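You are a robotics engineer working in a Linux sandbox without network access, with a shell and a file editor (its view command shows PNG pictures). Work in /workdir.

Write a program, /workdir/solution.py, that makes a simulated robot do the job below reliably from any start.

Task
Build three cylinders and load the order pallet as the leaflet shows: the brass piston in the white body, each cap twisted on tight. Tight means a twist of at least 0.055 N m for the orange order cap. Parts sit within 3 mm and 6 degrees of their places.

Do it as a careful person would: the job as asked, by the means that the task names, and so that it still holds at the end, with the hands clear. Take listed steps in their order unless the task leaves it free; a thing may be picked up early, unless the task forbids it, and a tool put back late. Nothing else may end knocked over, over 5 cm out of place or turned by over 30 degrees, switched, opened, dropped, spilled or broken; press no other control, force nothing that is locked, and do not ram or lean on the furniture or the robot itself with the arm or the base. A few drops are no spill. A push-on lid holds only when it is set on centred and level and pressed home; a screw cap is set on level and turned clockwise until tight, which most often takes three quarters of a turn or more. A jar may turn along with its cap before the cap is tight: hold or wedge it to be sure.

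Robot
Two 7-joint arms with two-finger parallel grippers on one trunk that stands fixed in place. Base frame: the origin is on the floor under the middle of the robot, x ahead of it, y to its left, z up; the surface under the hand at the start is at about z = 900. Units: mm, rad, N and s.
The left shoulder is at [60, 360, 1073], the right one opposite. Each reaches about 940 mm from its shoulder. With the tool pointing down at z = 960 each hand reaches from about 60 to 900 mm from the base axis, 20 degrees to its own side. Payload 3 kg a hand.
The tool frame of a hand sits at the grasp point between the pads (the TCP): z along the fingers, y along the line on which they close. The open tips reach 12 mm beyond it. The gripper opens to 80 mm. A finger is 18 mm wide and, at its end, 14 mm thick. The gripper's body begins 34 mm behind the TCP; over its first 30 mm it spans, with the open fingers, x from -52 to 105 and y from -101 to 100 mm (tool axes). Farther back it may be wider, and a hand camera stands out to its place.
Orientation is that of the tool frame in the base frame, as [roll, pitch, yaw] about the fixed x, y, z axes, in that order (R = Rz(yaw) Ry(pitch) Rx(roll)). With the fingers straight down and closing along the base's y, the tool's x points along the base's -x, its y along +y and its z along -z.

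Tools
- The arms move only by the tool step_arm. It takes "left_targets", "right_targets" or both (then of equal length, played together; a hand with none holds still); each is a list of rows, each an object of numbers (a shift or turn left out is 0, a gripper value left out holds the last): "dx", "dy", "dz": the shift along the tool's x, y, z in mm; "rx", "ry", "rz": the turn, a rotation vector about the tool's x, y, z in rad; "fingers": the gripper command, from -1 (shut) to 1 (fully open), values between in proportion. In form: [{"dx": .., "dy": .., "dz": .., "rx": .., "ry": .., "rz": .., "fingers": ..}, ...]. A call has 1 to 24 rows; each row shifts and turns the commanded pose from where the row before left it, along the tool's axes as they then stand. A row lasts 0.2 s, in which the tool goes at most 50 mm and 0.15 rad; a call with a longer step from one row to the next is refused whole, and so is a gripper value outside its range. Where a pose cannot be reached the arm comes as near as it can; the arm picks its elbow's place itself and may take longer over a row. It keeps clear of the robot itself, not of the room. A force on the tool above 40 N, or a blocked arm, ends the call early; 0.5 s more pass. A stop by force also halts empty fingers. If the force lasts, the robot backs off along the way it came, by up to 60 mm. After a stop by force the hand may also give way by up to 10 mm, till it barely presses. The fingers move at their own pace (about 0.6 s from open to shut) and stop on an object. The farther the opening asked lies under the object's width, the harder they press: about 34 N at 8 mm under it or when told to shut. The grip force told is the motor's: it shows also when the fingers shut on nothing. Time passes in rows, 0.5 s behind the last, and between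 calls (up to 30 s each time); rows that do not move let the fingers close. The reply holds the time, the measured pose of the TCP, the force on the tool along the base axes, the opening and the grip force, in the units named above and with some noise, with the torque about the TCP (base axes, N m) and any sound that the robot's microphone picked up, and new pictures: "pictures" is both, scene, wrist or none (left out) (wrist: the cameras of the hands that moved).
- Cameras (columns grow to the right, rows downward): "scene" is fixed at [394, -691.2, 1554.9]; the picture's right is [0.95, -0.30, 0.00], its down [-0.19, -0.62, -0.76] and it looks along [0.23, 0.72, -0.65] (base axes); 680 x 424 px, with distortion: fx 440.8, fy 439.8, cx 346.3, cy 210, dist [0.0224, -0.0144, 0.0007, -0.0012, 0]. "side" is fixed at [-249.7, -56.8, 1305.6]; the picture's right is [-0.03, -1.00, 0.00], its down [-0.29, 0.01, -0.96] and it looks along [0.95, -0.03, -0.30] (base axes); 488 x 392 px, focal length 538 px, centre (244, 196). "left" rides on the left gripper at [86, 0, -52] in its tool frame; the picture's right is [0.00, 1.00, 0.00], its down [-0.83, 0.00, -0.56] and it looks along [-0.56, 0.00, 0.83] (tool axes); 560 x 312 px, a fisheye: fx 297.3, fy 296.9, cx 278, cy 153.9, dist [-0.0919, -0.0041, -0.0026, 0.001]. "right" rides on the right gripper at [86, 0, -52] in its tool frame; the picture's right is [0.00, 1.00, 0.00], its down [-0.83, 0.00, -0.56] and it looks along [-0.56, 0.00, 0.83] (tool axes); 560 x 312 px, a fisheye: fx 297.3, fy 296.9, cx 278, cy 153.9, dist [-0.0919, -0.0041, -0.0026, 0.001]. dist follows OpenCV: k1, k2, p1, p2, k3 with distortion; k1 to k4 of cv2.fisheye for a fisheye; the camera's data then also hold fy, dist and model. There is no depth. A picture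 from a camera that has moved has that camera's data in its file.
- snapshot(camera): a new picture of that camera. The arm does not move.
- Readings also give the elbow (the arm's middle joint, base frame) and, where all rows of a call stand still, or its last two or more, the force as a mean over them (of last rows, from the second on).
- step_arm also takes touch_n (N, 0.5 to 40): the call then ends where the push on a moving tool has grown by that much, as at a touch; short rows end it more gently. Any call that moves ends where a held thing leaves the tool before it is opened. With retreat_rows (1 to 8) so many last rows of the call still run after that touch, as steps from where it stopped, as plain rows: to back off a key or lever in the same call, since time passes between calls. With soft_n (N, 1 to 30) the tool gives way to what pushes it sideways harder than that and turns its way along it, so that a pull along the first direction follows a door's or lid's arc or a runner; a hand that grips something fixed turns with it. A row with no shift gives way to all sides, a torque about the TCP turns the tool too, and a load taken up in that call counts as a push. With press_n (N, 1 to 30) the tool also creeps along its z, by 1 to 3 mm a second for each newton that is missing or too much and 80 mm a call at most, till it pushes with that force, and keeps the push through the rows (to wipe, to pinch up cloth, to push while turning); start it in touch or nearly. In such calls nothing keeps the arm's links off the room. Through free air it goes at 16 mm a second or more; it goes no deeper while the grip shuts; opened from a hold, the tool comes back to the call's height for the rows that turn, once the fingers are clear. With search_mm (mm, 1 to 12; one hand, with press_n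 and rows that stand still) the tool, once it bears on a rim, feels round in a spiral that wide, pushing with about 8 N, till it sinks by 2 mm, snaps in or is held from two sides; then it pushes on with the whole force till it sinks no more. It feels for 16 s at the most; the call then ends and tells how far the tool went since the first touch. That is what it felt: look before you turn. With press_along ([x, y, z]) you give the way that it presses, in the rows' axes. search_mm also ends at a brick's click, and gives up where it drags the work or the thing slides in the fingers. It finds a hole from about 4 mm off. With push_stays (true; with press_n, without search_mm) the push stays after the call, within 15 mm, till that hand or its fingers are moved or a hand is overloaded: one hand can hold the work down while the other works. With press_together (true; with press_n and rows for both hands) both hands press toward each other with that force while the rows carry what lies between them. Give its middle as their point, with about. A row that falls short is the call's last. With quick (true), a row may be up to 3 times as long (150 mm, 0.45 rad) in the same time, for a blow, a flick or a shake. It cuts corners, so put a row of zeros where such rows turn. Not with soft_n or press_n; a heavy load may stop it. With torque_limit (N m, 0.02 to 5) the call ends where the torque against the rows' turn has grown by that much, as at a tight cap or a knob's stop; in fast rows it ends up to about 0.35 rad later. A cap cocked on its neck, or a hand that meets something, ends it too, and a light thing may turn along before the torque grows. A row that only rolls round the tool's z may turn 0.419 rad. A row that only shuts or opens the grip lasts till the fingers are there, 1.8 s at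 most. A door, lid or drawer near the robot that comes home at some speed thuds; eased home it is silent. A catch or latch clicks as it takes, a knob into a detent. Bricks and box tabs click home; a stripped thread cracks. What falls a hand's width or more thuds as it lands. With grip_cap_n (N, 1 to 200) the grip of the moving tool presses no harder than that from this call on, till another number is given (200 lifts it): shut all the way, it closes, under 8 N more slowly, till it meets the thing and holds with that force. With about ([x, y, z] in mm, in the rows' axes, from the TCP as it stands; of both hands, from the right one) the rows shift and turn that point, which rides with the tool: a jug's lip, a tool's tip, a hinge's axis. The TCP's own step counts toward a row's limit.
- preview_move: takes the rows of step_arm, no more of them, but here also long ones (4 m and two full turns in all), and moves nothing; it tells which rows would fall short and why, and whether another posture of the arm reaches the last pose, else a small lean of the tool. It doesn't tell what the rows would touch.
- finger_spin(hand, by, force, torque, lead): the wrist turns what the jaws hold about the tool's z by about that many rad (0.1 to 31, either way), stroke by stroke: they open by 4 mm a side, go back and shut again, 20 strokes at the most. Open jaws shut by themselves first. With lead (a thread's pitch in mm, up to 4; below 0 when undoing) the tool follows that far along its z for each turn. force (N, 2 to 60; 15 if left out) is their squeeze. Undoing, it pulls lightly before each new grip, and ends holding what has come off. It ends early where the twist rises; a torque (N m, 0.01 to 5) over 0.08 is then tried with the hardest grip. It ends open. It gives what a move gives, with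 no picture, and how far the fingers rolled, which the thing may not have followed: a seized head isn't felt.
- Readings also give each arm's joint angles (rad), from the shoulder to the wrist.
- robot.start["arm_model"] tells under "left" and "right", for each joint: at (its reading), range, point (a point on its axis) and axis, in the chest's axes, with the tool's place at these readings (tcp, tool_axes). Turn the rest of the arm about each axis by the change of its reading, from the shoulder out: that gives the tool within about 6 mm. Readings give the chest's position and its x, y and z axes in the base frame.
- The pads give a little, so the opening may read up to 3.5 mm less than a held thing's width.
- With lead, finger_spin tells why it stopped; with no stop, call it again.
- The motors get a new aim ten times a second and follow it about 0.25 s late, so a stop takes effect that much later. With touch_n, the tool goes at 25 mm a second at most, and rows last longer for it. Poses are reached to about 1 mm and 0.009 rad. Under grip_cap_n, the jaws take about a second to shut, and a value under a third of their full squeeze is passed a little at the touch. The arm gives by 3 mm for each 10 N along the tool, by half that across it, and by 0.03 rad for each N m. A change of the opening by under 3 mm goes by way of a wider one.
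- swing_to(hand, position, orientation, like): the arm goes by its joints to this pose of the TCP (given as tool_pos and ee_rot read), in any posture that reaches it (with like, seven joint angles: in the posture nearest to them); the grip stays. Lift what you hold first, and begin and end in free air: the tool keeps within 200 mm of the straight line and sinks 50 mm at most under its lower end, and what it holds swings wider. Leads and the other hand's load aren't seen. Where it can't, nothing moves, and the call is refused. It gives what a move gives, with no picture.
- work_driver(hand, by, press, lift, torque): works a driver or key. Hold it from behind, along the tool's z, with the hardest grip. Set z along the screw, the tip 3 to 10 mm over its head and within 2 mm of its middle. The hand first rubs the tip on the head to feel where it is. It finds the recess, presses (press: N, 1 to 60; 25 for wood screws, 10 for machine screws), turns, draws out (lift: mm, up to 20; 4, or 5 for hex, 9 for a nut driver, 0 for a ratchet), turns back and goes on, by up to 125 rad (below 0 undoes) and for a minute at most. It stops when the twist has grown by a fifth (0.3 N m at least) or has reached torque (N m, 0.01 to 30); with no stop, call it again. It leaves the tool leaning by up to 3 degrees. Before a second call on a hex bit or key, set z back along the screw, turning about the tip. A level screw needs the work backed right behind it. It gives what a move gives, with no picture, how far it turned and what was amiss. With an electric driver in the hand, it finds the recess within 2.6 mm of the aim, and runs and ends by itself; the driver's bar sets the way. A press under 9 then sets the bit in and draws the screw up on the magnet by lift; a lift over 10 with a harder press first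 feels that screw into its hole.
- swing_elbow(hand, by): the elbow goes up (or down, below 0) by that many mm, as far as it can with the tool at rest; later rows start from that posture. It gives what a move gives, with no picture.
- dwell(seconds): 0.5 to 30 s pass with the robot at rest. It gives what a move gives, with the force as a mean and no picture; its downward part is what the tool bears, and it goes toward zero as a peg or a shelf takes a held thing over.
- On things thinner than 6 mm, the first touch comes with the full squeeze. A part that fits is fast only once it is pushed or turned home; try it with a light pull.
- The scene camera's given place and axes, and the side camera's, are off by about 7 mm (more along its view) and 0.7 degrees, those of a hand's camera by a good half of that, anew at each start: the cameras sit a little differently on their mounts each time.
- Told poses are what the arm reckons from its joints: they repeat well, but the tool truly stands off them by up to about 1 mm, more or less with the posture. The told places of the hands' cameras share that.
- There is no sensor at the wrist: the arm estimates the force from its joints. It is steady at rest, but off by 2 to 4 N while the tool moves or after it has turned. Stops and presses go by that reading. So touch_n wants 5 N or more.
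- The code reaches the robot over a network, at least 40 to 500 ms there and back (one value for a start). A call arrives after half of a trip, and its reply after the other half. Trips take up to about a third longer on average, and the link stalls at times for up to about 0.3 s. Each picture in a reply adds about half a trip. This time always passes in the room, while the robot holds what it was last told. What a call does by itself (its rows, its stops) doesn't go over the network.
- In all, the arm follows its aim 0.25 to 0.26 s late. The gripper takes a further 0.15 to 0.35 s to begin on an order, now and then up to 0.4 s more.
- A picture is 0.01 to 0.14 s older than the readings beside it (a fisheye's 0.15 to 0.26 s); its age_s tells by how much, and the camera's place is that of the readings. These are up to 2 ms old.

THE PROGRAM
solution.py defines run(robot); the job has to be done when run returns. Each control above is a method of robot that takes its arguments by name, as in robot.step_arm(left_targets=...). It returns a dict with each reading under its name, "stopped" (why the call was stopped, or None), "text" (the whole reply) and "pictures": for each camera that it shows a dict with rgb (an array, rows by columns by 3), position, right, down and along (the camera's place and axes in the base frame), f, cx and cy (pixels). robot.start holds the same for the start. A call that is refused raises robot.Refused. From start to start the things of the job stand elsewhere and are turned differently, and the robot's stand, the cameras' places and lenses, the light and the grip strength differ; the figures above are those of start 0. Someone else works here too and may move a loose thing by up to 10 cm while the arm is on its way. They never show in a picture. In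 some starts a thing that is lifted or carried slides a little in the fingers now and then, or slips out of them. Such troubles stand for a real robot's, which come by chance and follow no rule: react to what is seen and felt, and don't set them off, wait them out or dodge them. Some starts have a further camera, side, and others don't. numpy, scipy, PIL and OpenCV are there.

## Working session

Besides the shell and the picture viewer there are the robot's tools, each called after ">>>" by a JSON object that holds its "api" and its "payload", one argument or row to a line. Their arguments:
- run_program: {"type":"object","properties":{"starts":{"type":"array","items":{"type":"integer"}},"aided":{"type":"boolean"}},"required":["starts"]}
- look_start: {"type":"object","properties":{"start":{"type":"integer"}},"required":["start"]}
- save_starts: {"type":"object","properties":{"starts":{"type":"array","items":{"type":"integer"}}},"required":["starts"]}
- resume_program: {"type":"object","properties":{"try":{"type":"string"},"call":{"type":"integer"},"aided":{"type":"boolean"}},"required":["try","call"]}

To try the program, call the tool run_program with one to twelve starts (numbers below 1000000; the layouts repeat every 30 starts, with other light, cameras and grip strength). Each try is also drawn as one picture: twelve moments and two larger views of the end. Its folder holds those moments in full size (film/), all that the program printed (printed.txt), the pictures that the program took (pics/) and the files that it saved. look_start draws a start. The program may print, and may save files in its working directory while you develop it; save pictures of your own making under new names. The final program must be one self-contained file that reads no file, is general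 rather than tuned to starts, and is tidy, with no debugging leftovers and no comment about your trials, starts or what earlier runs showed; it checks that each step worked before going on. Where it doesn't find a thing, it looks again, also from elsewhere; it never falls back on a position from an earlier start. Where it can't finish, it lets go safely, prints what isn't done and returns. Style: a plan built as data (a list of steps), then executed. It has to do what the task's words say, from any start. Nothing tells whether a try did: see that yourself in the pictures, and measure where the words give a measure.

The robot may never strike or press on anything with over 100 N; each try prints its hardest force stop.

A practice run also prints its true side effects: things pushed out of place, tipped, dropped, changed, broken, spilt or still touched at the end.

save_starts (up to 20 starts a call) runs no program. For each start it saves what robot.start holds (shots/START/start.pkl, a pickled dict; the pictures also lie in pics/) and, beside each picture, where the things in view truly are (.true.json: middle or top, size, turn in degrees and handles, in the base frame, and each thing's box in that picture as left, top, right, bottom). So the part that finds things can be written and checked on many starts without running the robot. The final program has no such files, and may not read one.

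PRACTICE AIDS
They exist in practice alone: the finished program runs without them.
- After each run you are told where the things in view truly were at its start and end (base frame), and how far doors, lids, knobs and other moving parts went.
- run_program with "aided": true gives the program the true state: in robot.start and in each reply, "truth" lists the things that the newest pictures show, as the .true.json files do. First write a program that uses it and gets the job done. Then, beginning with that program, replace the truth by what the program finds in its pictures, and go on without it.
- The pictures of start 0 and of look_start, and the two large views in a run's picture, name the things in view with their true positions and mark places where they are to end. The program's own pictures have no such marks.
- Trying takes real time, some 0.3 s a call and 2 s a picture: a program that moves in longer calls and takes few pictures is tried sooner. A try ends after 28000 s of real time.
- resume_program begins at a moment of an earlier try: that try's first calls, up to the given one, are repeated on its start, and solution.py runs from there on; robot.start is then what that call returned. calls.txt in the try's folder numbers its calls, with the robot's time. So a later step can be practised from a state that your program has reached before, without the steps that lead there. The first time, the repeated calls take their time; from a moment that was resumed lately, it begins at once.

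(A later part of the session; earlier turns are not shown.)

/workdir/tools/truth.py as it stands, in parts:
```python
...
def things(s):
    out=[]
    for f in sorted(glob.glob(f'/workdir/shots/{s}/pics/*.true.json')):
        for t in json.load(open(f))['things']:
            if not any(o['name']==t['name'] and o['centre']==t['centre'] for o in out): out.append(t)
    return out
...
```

View /workdir/start0/pics/000_scene.png

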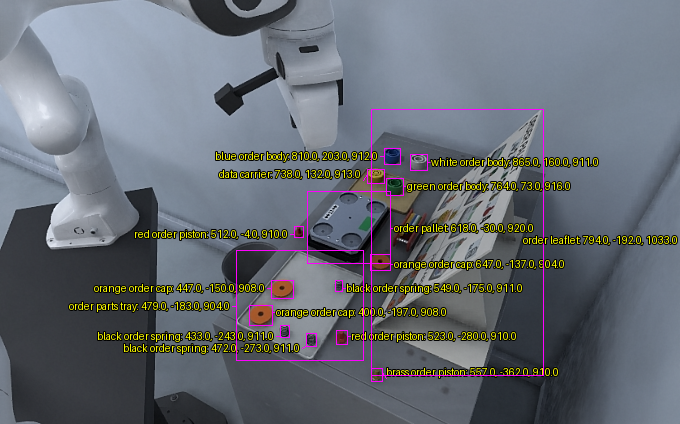

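```bash
cd /workdir && cat /tmp/feas.py; cat /tmp/t4.py; cat tools/truth.py tools/mont.py tools/show.py; ls runs; ls runs/014_start0 runs/014_start0/*/ | head -80
```

```text
import sys,time; sys.path.insert(0,'tools')
from truth import *
exec(open('src/a_base.py').read()+open('src/c_reach.py').read())
def disc(r,z): return np.vstack([spokes(max(6,int(q*1.5)))*q for q in span(r,0,6)])+UP*z
ST={'green':[(19.8,25)],'blue':[(19.8,25)],'white':[(19.8,22)],'data':[(20,18)],'orange':[(20,8)],'red':[(9.8,4),(3.75,21)],'brass':[(7.9,4),(3.75,21)],'black':[(7.25,14)]}
HOLD={'green':(12,52),'blue':(12,52),'white':(11,52),'data':(9,52),'orange':(5,50),'red':(14,24),'brass':(14,22),'black':(8,26)}
PK={'green':(32.9,57.35),'white':(32.9,-57.35),'blue':(-32.9,-57.35),'data':(-32.9,57.35)}
arms={'l':Reach([60,360,1073]),'r':Reach([60,-360,1073])}
for s in range(30):
    T=things(s);g=lambda n:([t for t in T if t['name']==n]+[None])[0]
    p=g('order pallet') or {'centre':{13:(653,-136),15:(583,-136)}[s],'yaw':135}
    pal=flat(*p['centre'][:2],940.7,math.radians(p['yaw']+180))
    def frame(n,u,v):
        t=g(n)
        return flat(*t['centre'][:2],900,math.radians(t['yaw']+90)) if t else (pal@flat(u,v,-40.7))
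    cl=[pal(grid(span(-55,55,6),span(-83,83,6),[0])),pal(grid([-61,61],span(-88,88,5),[-12,-26])),pal(grid(span(-61,61,5),[-88,88],[-12,-26]))]
    L=grid(span(-96.5,96.5,4),span(-210,210,12));cl.append(frame('order leaflet',236,40)(np.c_[L,265*(1-abs(L[:,0])/96.5)]))
    cl.append(frame('hex key set',117,54)(grid(span(-18,18,5),span(-52.5,52.5,5),[28])))
    for n,u,v,a,b in(('order parts tray',10,-206,78,100),('order body tray',10,168,78,62)):
        f=frame(n,u,v);cl+=[f(grid([-a,-a+3,a-3,a],span(-b,b,4),[9])),f(grid(span(-a,a,4),[-b,3-b,b-3,b],[9]))]
    parts=[(t['name'].split()[0],flat(*t['centre'][:2],t['foot_top_z'][0])) for t in T if t['name'].split()[0] in ST]
    parts.sort(key=lambda x:['blue','white','green','brass','red','black','orange','data'].index(x[0]))
    loaded=[];out=[];cnt={}
    t0=time.time()
    while parts:
        k,P=parts.pop(0);n=cnt[k]=cnt.get(k,-1)+1
        cloud=np.vstack(cl+loaded+[Q(disc(*c)) for kk,Q in parts for c in ST[kk]])
        dest=k if k in PK else 'white' if k=='brass' else ['blue','green','white'][n]
        D=pal@flat(*PK[dest],-6.2 if k in PK else 22)
        hold,op=HOLD[k];best=(1e9,)
        for pitch in(0,.1,-.1,.2,-.2,.3,-.3,.4,-.4):
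            if abs(pitch)*5>best[0]: break
            for an,A in arms.items():
                r=[]
                for X,c in((P,cloud),(D,np.vstack(cl[3:]))):
                    b=(1e9,0,0)
                    for yaw in np.arange(24)*math.pi/12:
                        R=fingers_down(yaw+pal.heading,pitch);t=Pose(X.p+UP*hold-11.9*R[:,2],R)
                        st=max(A.strain(t),A.strain(t.at_height(1005)))
                        if st>b[0] or st>9: continue
                        cc=A.clearance(t,op,c,900);cost=st+max(0,8-cc)*.4+(100 if cc<2 else 0)
                        b=min(b,(cost,cc,wrap(yaw)))
                    r.append(b)
                    if b[0]>1e8: break
                best=min(best,(sum(x[0] for x in r)+abs(pitch)*5,an,pitch,r))
        if best[0]>1e8: out.append(f'{k}:NONE')
        elif best[0]>1.2: out.append(f'{k}{pal.local(P.p)[:2].round()}:{best[1]} c{best[0]:.1f} p{best[2]} cl{best[3][0][1]:.0f}')
        if k in PK: loaded.append(D(disc(19.8,25)))
        if k=='orange': loaded.append(D(disc(20,1.5)))
    print(s,len(cnt),out,'%.0fs'%(time.time()-t0))
exec(open('/workdir/tools/lib.py').read())
for run in sys.argv[1:]:
    D=loadrun(run); c=mkcell(D); V=[mkview(e) for e in D['views'] if 'scan' in e['tag']][:6]; s=int(D['dir'].split('start')[1])
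    if int(run[:3])<15: c.table-=.3; c.site=c.site.raised(-.3); c.pallet.pose=c.pallet.pose.raised(-.3)
    t0=time.time(); c.find_fixtures(V); P=c.find_parts(V,list(KINDS)); print(run,'%.1fs'%(time.time()-t0),[round(t.score,2) for t in [c.easel]+c.fixtures])
    T=[(NAMES[t['name'].split()[0]],np.array(t['centre']),t['tilt']) for t in things(s%30) if t['size'][0]<45]
    for n in KINDS:
        o=[]
        for p in P:
            if p.name!=n: continue
            d=min(gap(p.middle,t[1]) for t in T if t[0]==n)
            o.append('%.2f%s'%(p.score,'L' if p.pose.lean>1 else '')+('(%.1f)'%d if d<8 else '!%s'%c.site.local(p.middle)[:2].round()))
        print('  ',n,' '.join(o[:6]))
import json,glob,pickle,numpy as np
def things(s):
    out=[]
    for f in sorted(glob.glob(f'/workdir/shots/{s}/pics/*.true.json')):
        for t in json.load(open(f))['things']:
            if not any(o['name']==t['name'] and o['centre']==t['centre'] for o in out): out.append(t)
    return out
def start(s): return pickle.load(open(f'/workdir/shots/{s}/start.pkl','rb'))
import cv2,sys,numpy as np,os
def mont(ims,cols,size=None):
    if size: ims=[cv2.resize(i,size,interpolation=cv2.INTER_CUBIC) for i in ims]
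    h=max(i.shape[0] for i in ims);w=max(i.shape[1] for i in ims)
    rows=(len(ims)+cols-1)//cols
    M=np.zeros((rows*h,cols*w,3),np.uint8)
    for k,i in enumerate(ims):
        M[k//cols*h:k//cols*h+i.shape[0],k%cols*w:k%cols*w+i.shape[1]]=i
    return M
def lab(i,t):
    i=np.ascontiguousarray(i); cv2.putText(i,str(t),(4,16),0,0.55,(0,255,255),1,cv2.LINE_AA); return i
import sys,glob;sys.path.insert(0,'/workdir/tools')
from mont import *
# show.py run first last [cols] [x0 x1 y0 y1 scale]
r=sorted(glob.glob(f'/workdir/runs/{sys.argv[1]}*'))[0];a,b=int(sys.argv[2]),int(sys.argv[3])
cols=int(sys.argv[4]) if len(sys.argv)>4 else 6
x0,x1,y0,y1,s=map(float,sys.argv[5:10]) if len(sys.argv)>5 else (150,410,0,240,1.2)
fs=[f for f in sorted(glob.glob(r+'/pics/*t.png'),key=lambda f:int(os.path.basename(f).split('_')[0])) if a<=int(os.path.basename(f).split('_')[0])<=b]
ims=[lab(cv2.resize(np.clip(cv2.imread(f)[::-1,::-1][int(y0):int(y1),int(x0):int(x1)]*1.35,0,255).astype(np.uint8),None,fx=s,fy=s,interpolation=cv2.INTER_CUBIC),os.path.basename(f)[:-4]) for f in fs]
cv2.imwrite('/tmp/a.png',mont(ims,cols));print(len(ims))
003_start16
004_start0
005_start0
006_start0
007_start0
008_start0
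009_start0
010_start0
011_start0
012_start0
013_start3
014_start0
014_start3
runs/014_start0:
calls.txt
film
film.png
log.pkl
pics
printed.txt
solution.py

runs/014_start0/film/:
00_0s.png
01_5s.png
02_16s.png
03_22s.png
04_28s.png
05_44s.png
06_55s.png
07_70s.png
08_77s.png
09_82s.png
10_95s.png
11_95s.png

runs/014_start0/pics/:
000_left.json
000_left.png
000_right.json
000_right.png
000_scene.json
000_scene.png
000_side.json
000_side.png
002_left.json
002_left.png
004_left.json
004_left.png
007_right.json
007_right.png
008_right.json
008_right.png
010_right.json
010_right.png
011_right.json
011_right.png
013_right.json
013_right.png
014_right.json
014_right.png
015_right.json
015_right.png
017_right.json
017_right.png
026_left.json
026_left.png
028_left.json
028_left.png
029_left.json
029_left.png
030_left.json
030_left.png
032_left.json
032_left.png
033_left.json
033_left.png
034_left.json
034_left.png
036_left.json
036_left.png
043_left.json
043_left.png
044_left.json
044_left.png
045_left.json
045_left.png
047_left.json
047_left.png
048_left.json
048_left.png
049_left.json
049_left.png
```

```bash
cd /workdir && cat exp/base2.py exp/e5.py exp/e7.py exp/e8.py; python3 -c "
import sys; sys.path.insert(0,'tools')
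from truth import *
for t in things(0): print(t)
"
```

```text
class Bot2(Bot):
    def __init__(s,robot):
        super().__init__(robot); s.cmd={h:list(Bot.pose(s,h)) for h in('left','right')}; s.var={h:1. for h in s.cmd}
    def meas(s,h): return Bot.pose(s,h)
    def pose(s,h): return s.cmd[h][0].copy(),s.cmd[h][1].copy()
    def do(s,name,**k):
        r=super().do(name,**k)
        if 'left_tool_pos' not in r: return r
        extra=[l for l in r['text'].split('\n') if not l.startswith(('left_','right_','chest','clock','left joints','right joints','pictures'))]
        if extra: print('   >>',name,extra)
        for h in s.cmd:
            rows=k.get(h+'_targets')
            if rows is None and k.get('hand')!=h: continue
            q,Q=s.meas(h)
            if rows is None or r['stopped'] or 'out of reach' in r['text'] or 'press_n' in k:
                s.cmd[h]=[q,Q]; s.var[h]=2.; continue
            p,R=s.cmd[h]
            for row in rows:
                p=p+R@np.array([row.get(a,0) for a in('dx','dy','dz')]);R=R@Rot.from_rotvec([row.get(a,0) for a in('rx','ry','rz')]).as_matrix()
            if np.linalg.norm(p-s.cmd[h][0])>3 and np.linalg.norm(r[h+'_contact_force'])<6:
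                g=s.var[h]/(s.var[h]+1); s.var[h]=s.var[h]*(1-g)+0.02
                p=p+g*(q-p); R=R@Rot.from_rotvec(g*Rot.from_matrix(R.T@Q).as_rotvec()).as_matrix()
            s.cmd[h]=[p,R]
        return r
    def say(s,h,p=None,R=None,tag=''):
        q,Q=s.meas(h); L=s.last
        print(tag,f"#{len(s.log)} t={L['clock']:.1f}",h[0],q,'' if p is None else np.round(q-p,1),'yaw %.3f'%math.atan2(-Q[1,0],-Q[0,0]),'F',L[h+'_contact_force'],'T',L[h+'_ft_torque'],'w',L[h+'_gripper_width'],'g',L[h+'_grip_force'])
    def truth(s,*names):
        T=s.last.get('truth',[]); T=T['things'] if isinstance(T,dict) else T
        for t in T:
            if any(n in t['name'] for n in names) and np.hypot(t['centre'][0]-s.last[s.h+'_tool_pos'][0],t['centre'][1]-s.last[s.h+'_tool_pos'][1])<30: print('     T',{k:v for k,v in t.items() if k not in('size','box')})
def run(robot):
    b=Bot2(robot)
    a=math.radians(-44.9)
    u=np.array([math.cos(a),math.sin(a),0]);v=np.array([-u[1],u[0],0]);z=np.array([0,0,1.])
    PAL={'right':np.array([619.18,-29.22,941.96]),'left':np.array([616.65,-28.7,939.7])}
    OFF={h:PAL[h]-[618,-30,940.7] for h in PAL}
    def pick(h,c,tip,w,R):
        b.h=h;c=np.array([c[0],c[1],tip+12.])+OFF[h]
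        b.go(h,[c[0],c[1],1010],R,fingers=w/40-1,say=False); b.go(h,c+30*z,R,say=False); b.go(h,c,R,step=15,pic='wrist',still=1); b.grip(h,0,pictures='wrist'); b.go(h,[c[0],c[1],1010],R,pic='wrist',still=1); b.truth('order','data')
    def place(h,U,V,tip,w,R):
        c=PAL[h]+u*U+v*V; c[2]=tip+12+OFF[h][2]
        b.go(h,[c[0],c[1],1010],R,say=False); b.go(h,c+20*z,R,pic='wrist',still=1); b.go(h,c,R,step=2,touch_n=6,pic='wrist'); b.truth('order','data')
        if w: b.grip(h,w); b.go(h,c+30*z,R,pic='wrist',still=1); b.truth('order','data'); b.go(h,[c[0],c[1],1010],R,say=False)
    b.go('right',[400,-350,1200],down(0))
    R=down(a)
    pick('left',[764,73],904+12,56,R); place('left',-32.9,-57.35,934.5+12-1.5,50,R)
    b.go('left',[450,330,1200],down(0))
    pick('right',[523,-280],900+14,30,R); place('right',-32.9,-57.35,960.5,14,R)
    pick('right',[549,-175],904+8,30,R); place('right',-32.9,-57.35,960.5,22,R)
    pick('right',[447,-150],904+4.5,56,R); place('right',-32.9,-57.35,958,0,R)
    b.save()
def run(robot):
    b=Bot2(robot); h=b.h='right'
    def tr(tag=''):
        T=b.last['truth']; T=T['things'] if isinstance(T,dict) else T
        L=b.last;Q=b.meas(h)[1];p=L['right_tool_pos']
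        g=[t for t in T if 'green' in t['name']]; c=[t for t in T if 'cap' in t['name'] and abs(t['centre'][0]-p[0])<12 and abs(t['centre'][1]-p[1])<12]
        if not(g and c): print(tag,'unseen'); return 999
        g,c=g[0],c[0]; rel=(c['yaw']-g['yaw']+180)%360-180
        print(tag,len(b.log),'yaw %.1f'%math.degrees(math.atan2(-Q[1,0],-Q[0,0])),'body',g['yaw'],g['foot_top_z'],'cap',c['yaw'],c['foot_top_z'],'rel',rel,'F',L['right_contact_force'])
        return rel
    def tz(n=5):
        a=np.array([[r['left_ft_torque'][2],r['right_ft_torque'][2]] for r in (b.do('dwell',seconds=0.5) for i in range(n))]); return 'TzL %.3f TzR %.3f'%tuple(a.mean(0))
    p,R=b.pose(h)
    b.go(h,p+[0,0,6],R); b.go(h,p+[-0.7,0,6],down(math.radians(100)))
    b.go(h,p+[-0.7,0,-6],None,step=2,touch_n=6)
    for i in range(8):
        r=b.do('step_arm',right_targets=[{'rz':0.07}]*2,press_n=5)
        if tr()<109: break
    b.go(h,b.pose(h)[0]+[0,0,40],None,step=10,pic='wrist'); tr('lifted')
    b.go(h,[450,0,1150],down(math.radians(0)),pic='wrist'); tr()
    Rl=down(-math.pi/2,math.pi/2)
    c=np.array([450-2.5,0.5,1150-2.3-12-13.5])
    b.go('left',c+[0,120,0],Rl,fingers=0.6); b.go('left',c,Rl,step=15,pic='both'); b.grip('left',0,pictures='both'); tr(tz())
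    for i in range(16):
        r=b.do('step_arm',right_targets=[{'rz':0.035}]); tr(tz(4))
    b.do('snapshot',camera='left')
    b.save()
def run(robot):
    b=Bot2(robot)
    b.go('left',[450,330,1200],down(0),say=False)
    c=robot.start['pictures']['scene']
    al=np.array(c['along']);ri=np.array(c['right']);dn=np.array(c['down']);P=np.array(c['position'])
    al/=np.linalg.norm(al); ri-=al*(al@ri); ri/=np.linalg.norm(ri); dn=np.cross(al,ri)
    # tool y along the view, z along picture down
    for k,(R,d) in enumerate([(np.stack([-ri,-al*-1,dn],1),380),(np.stack([al,ri,dn],1),380),(np.stack([ri,-al,dn],1),380),(np.stack([-al,-ri,dn],1),380)]):
        R=R.copy(); R[:,1]=np.cross(R[:,2],R[:,0])
        p=P+al*d+dn*50
        try:
            r=b.do('swing_to',hand='right',position=p.tolist(),orientation=Rot.from_matrix(R).as_euler('xyz').tolist())
            b.say('right',p)
            b.do('step_arm',right_targets=[{'fingers':1 if k%2 else 0},{}],pictures='both')
        except robot.Refused as e: print(k,e)
    b.save()
{'name': 'green order body', 'centre': [764.0, 73.0, 916.0], 'size': [40.0, 40.0, 25.0], 'yaw': 47.0, 'tilt': 0, 'foot_top_z': [904.0, 929.0], 'box': [127, 167, 151, 194]}
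{'name': 'red order piston', 'centre': [512.0, -4.0, 910.0], 'size': [20.0, 20.0, 21.0], 'yaw': -92.0, 'tilt': 0, 'foot_top_z': [900.0, 921.0], 'box': [69, 44, 84, 60]}
{'name': 'black order spring', 'centre': [433.0, -243.0, 911.0], 'size': [15.0, 15.0, 14.0], 'yaw': -142.0, 'tilt': 0, 'foot_top_z': [904.0, 918.0], 'box': [5, 39, 14, 52]}
{'name': 'white order body', 'centre': [865.0, 160.0, 911.0], 'size': [40.0, 40.0, 22.0], 'yaw': 42.0, 'tilt': 0, 'foot_top_z': [900.0, 922.0], 'box': [181, 209, 205, 232]}
{'name': 'brass order piston', 'centre': [557.0, -362.0, 910.0], 'size': [16.0, 16.0, 21.0], 'yaw': 174.0, 'tilt': 0, 'foot_top_z': [900.0, 921.0], 'box': [-4, 97, 3, 106]}
{'name': 'black order spring', 'centre': [472.0, -273.0, 911.0], 'size': [15.0, 15.0, 14.0], 'yaw': 51.0, 'tilt': 0, 'foot_top_z': [904.0, 918.0], 'box': [2, 59, 10, 71]}
{'name': 'blue order body', 'centre': [810.0, 203.0, 912.0], 'size': [40.0, 40.0, 25.0], 'yaw': -99.0, 'tilt': 0, 'foot_top_z': [900.0, 925.0], 'box': [198, 188, 221, 215]}
{'name': 'red order piston', 'centre': [523.0, -280.0, 910.0], 'size': [20.0, 20.0, 21.0], 'yaw': 92.0, 'tilt': 0, 'foot_top_z': [900.0, 921.0], 'box': [4, 78, 13, 90]}
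{'name': 'black order spring', 'centre': [549.0, -175.0, 911.0], 'size': [15.0, 15.0, 14.0], 'yaw': -14.0, 'tilt': 0, 'foot_top_z': [904.0, 918.0], 'box': [24, 82, 33, 93]}
{'name': 'data carrier', 'centre': [738.0, 132.0, 913.0], 'size': [40.0, 40.0, 18.0], 'yaw': -135.0, 'tilt': 0, 'foot_top_z': [904.0, 922.0], 'box': [151, 157, 176, 180]}
{'name': 'orange order cap', 'centre': [647.0, -137.0, 904.0], 'size': [40.0, 40.0, 8.0], 'yaw': -141.0, 'tilt': 0, 'foot_top_z': [900.0, 908.0], 'box': [43, 120, 56, 137]}
{'name': 'orange order cap', 'centre': [447.0, -150.0, 908.0], 'size': [40.0, 40.0, 8.0], 'yaw': 45.0, 'tilt': 0, 'foot_top_z': [904.0, 912.0], 'box': [19, 24, 38, 54]}
{'name': 'orange order cap', 'centre': [400.0, -197.0, 908.0], 'size': [40.0, 40.0, 8.0], 'yaw': 45.0, 'tilt': 0, 'foot_top_z': [904.0, 912.0], 'box': [8, 10, 28, 42]}
{'name': 'order parts tray', 'centre': [479.0, -183.0, 904.0], 'size': [200.0, 156.0, 9.0], 'yaw': -135.0, 'tilt': 0, 'foot_top_z': [900.0, 909.0], 'box': [-10, -36, 88, 121]}
{'name': 'order pallet', 'centre': [618.0, -30.0, 920.0], 'size': [122.0, 176.0, 41.0], 'yaw': 135.0, 'tilt': 0, 'foot_top_z': [900.0, 941.0], 'box': [36, 45, 129, 164]}
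{'name': 'order leaflet', 'centre': [794.0, -192.0, 1033.0], 'size': [420.0, 193.0, 265.0], 'yaw': -135.0, 'tilt': 0, 'foot_top_z': [900.0, 1165.0], 'box': [-14, 80, 162, 348]}
```

```bash
cd /workdir && python3 tools/show.py 009 1 60 6 && cat runs/009_start0/calls.txt | head -60
```

```text
23
1 1.8 s step_arm
2 4.6 s step_arm
3 5.5 s step_arm
4 6.7 s step_arm
5 8.4 s step_arm
6 9.8 s step_arm
7 11.8 s step_arm
8 12.8 s step_arm
9 15.6 s step_arm
10 16.8 s step_arm
11 17.7 s step_arm
12 18.5 s step_arm
13 21.3 s step_arm
14 23.2 s step_arm
15 24.2 s step_arm
16 25.6 s step_arm
17 26.8 s step_arm
18 28.2 s step_arm
19 30.0 s step_arm
20 30.9 s step_arm
21 33.5 s step_arm
22 34.7 s step_arm
23 35.7 s step_arm
24 36.5 s step_arm
25 37.9 s step_arm
26 38.8 s step_arm
27 40.0 s step_arm
28 41.2 s step_arm
29 42.6 s step_arm
30 44.0 s step_arm
31 44.9 s step_arm
32 47.5 s step_arm
33 48.7 s step_arm
34 49.7 s step_arm
35 50.5 s step_arm
36 51.8 s step_arm
37 52.8 s step_arm
38 54.2 s step_arm
39 55.9 s step_arm
40 57.3 s step_arm
41 58.6 s step_arm
42 59.6 s step_arm
43 62.3 s step_arm
```

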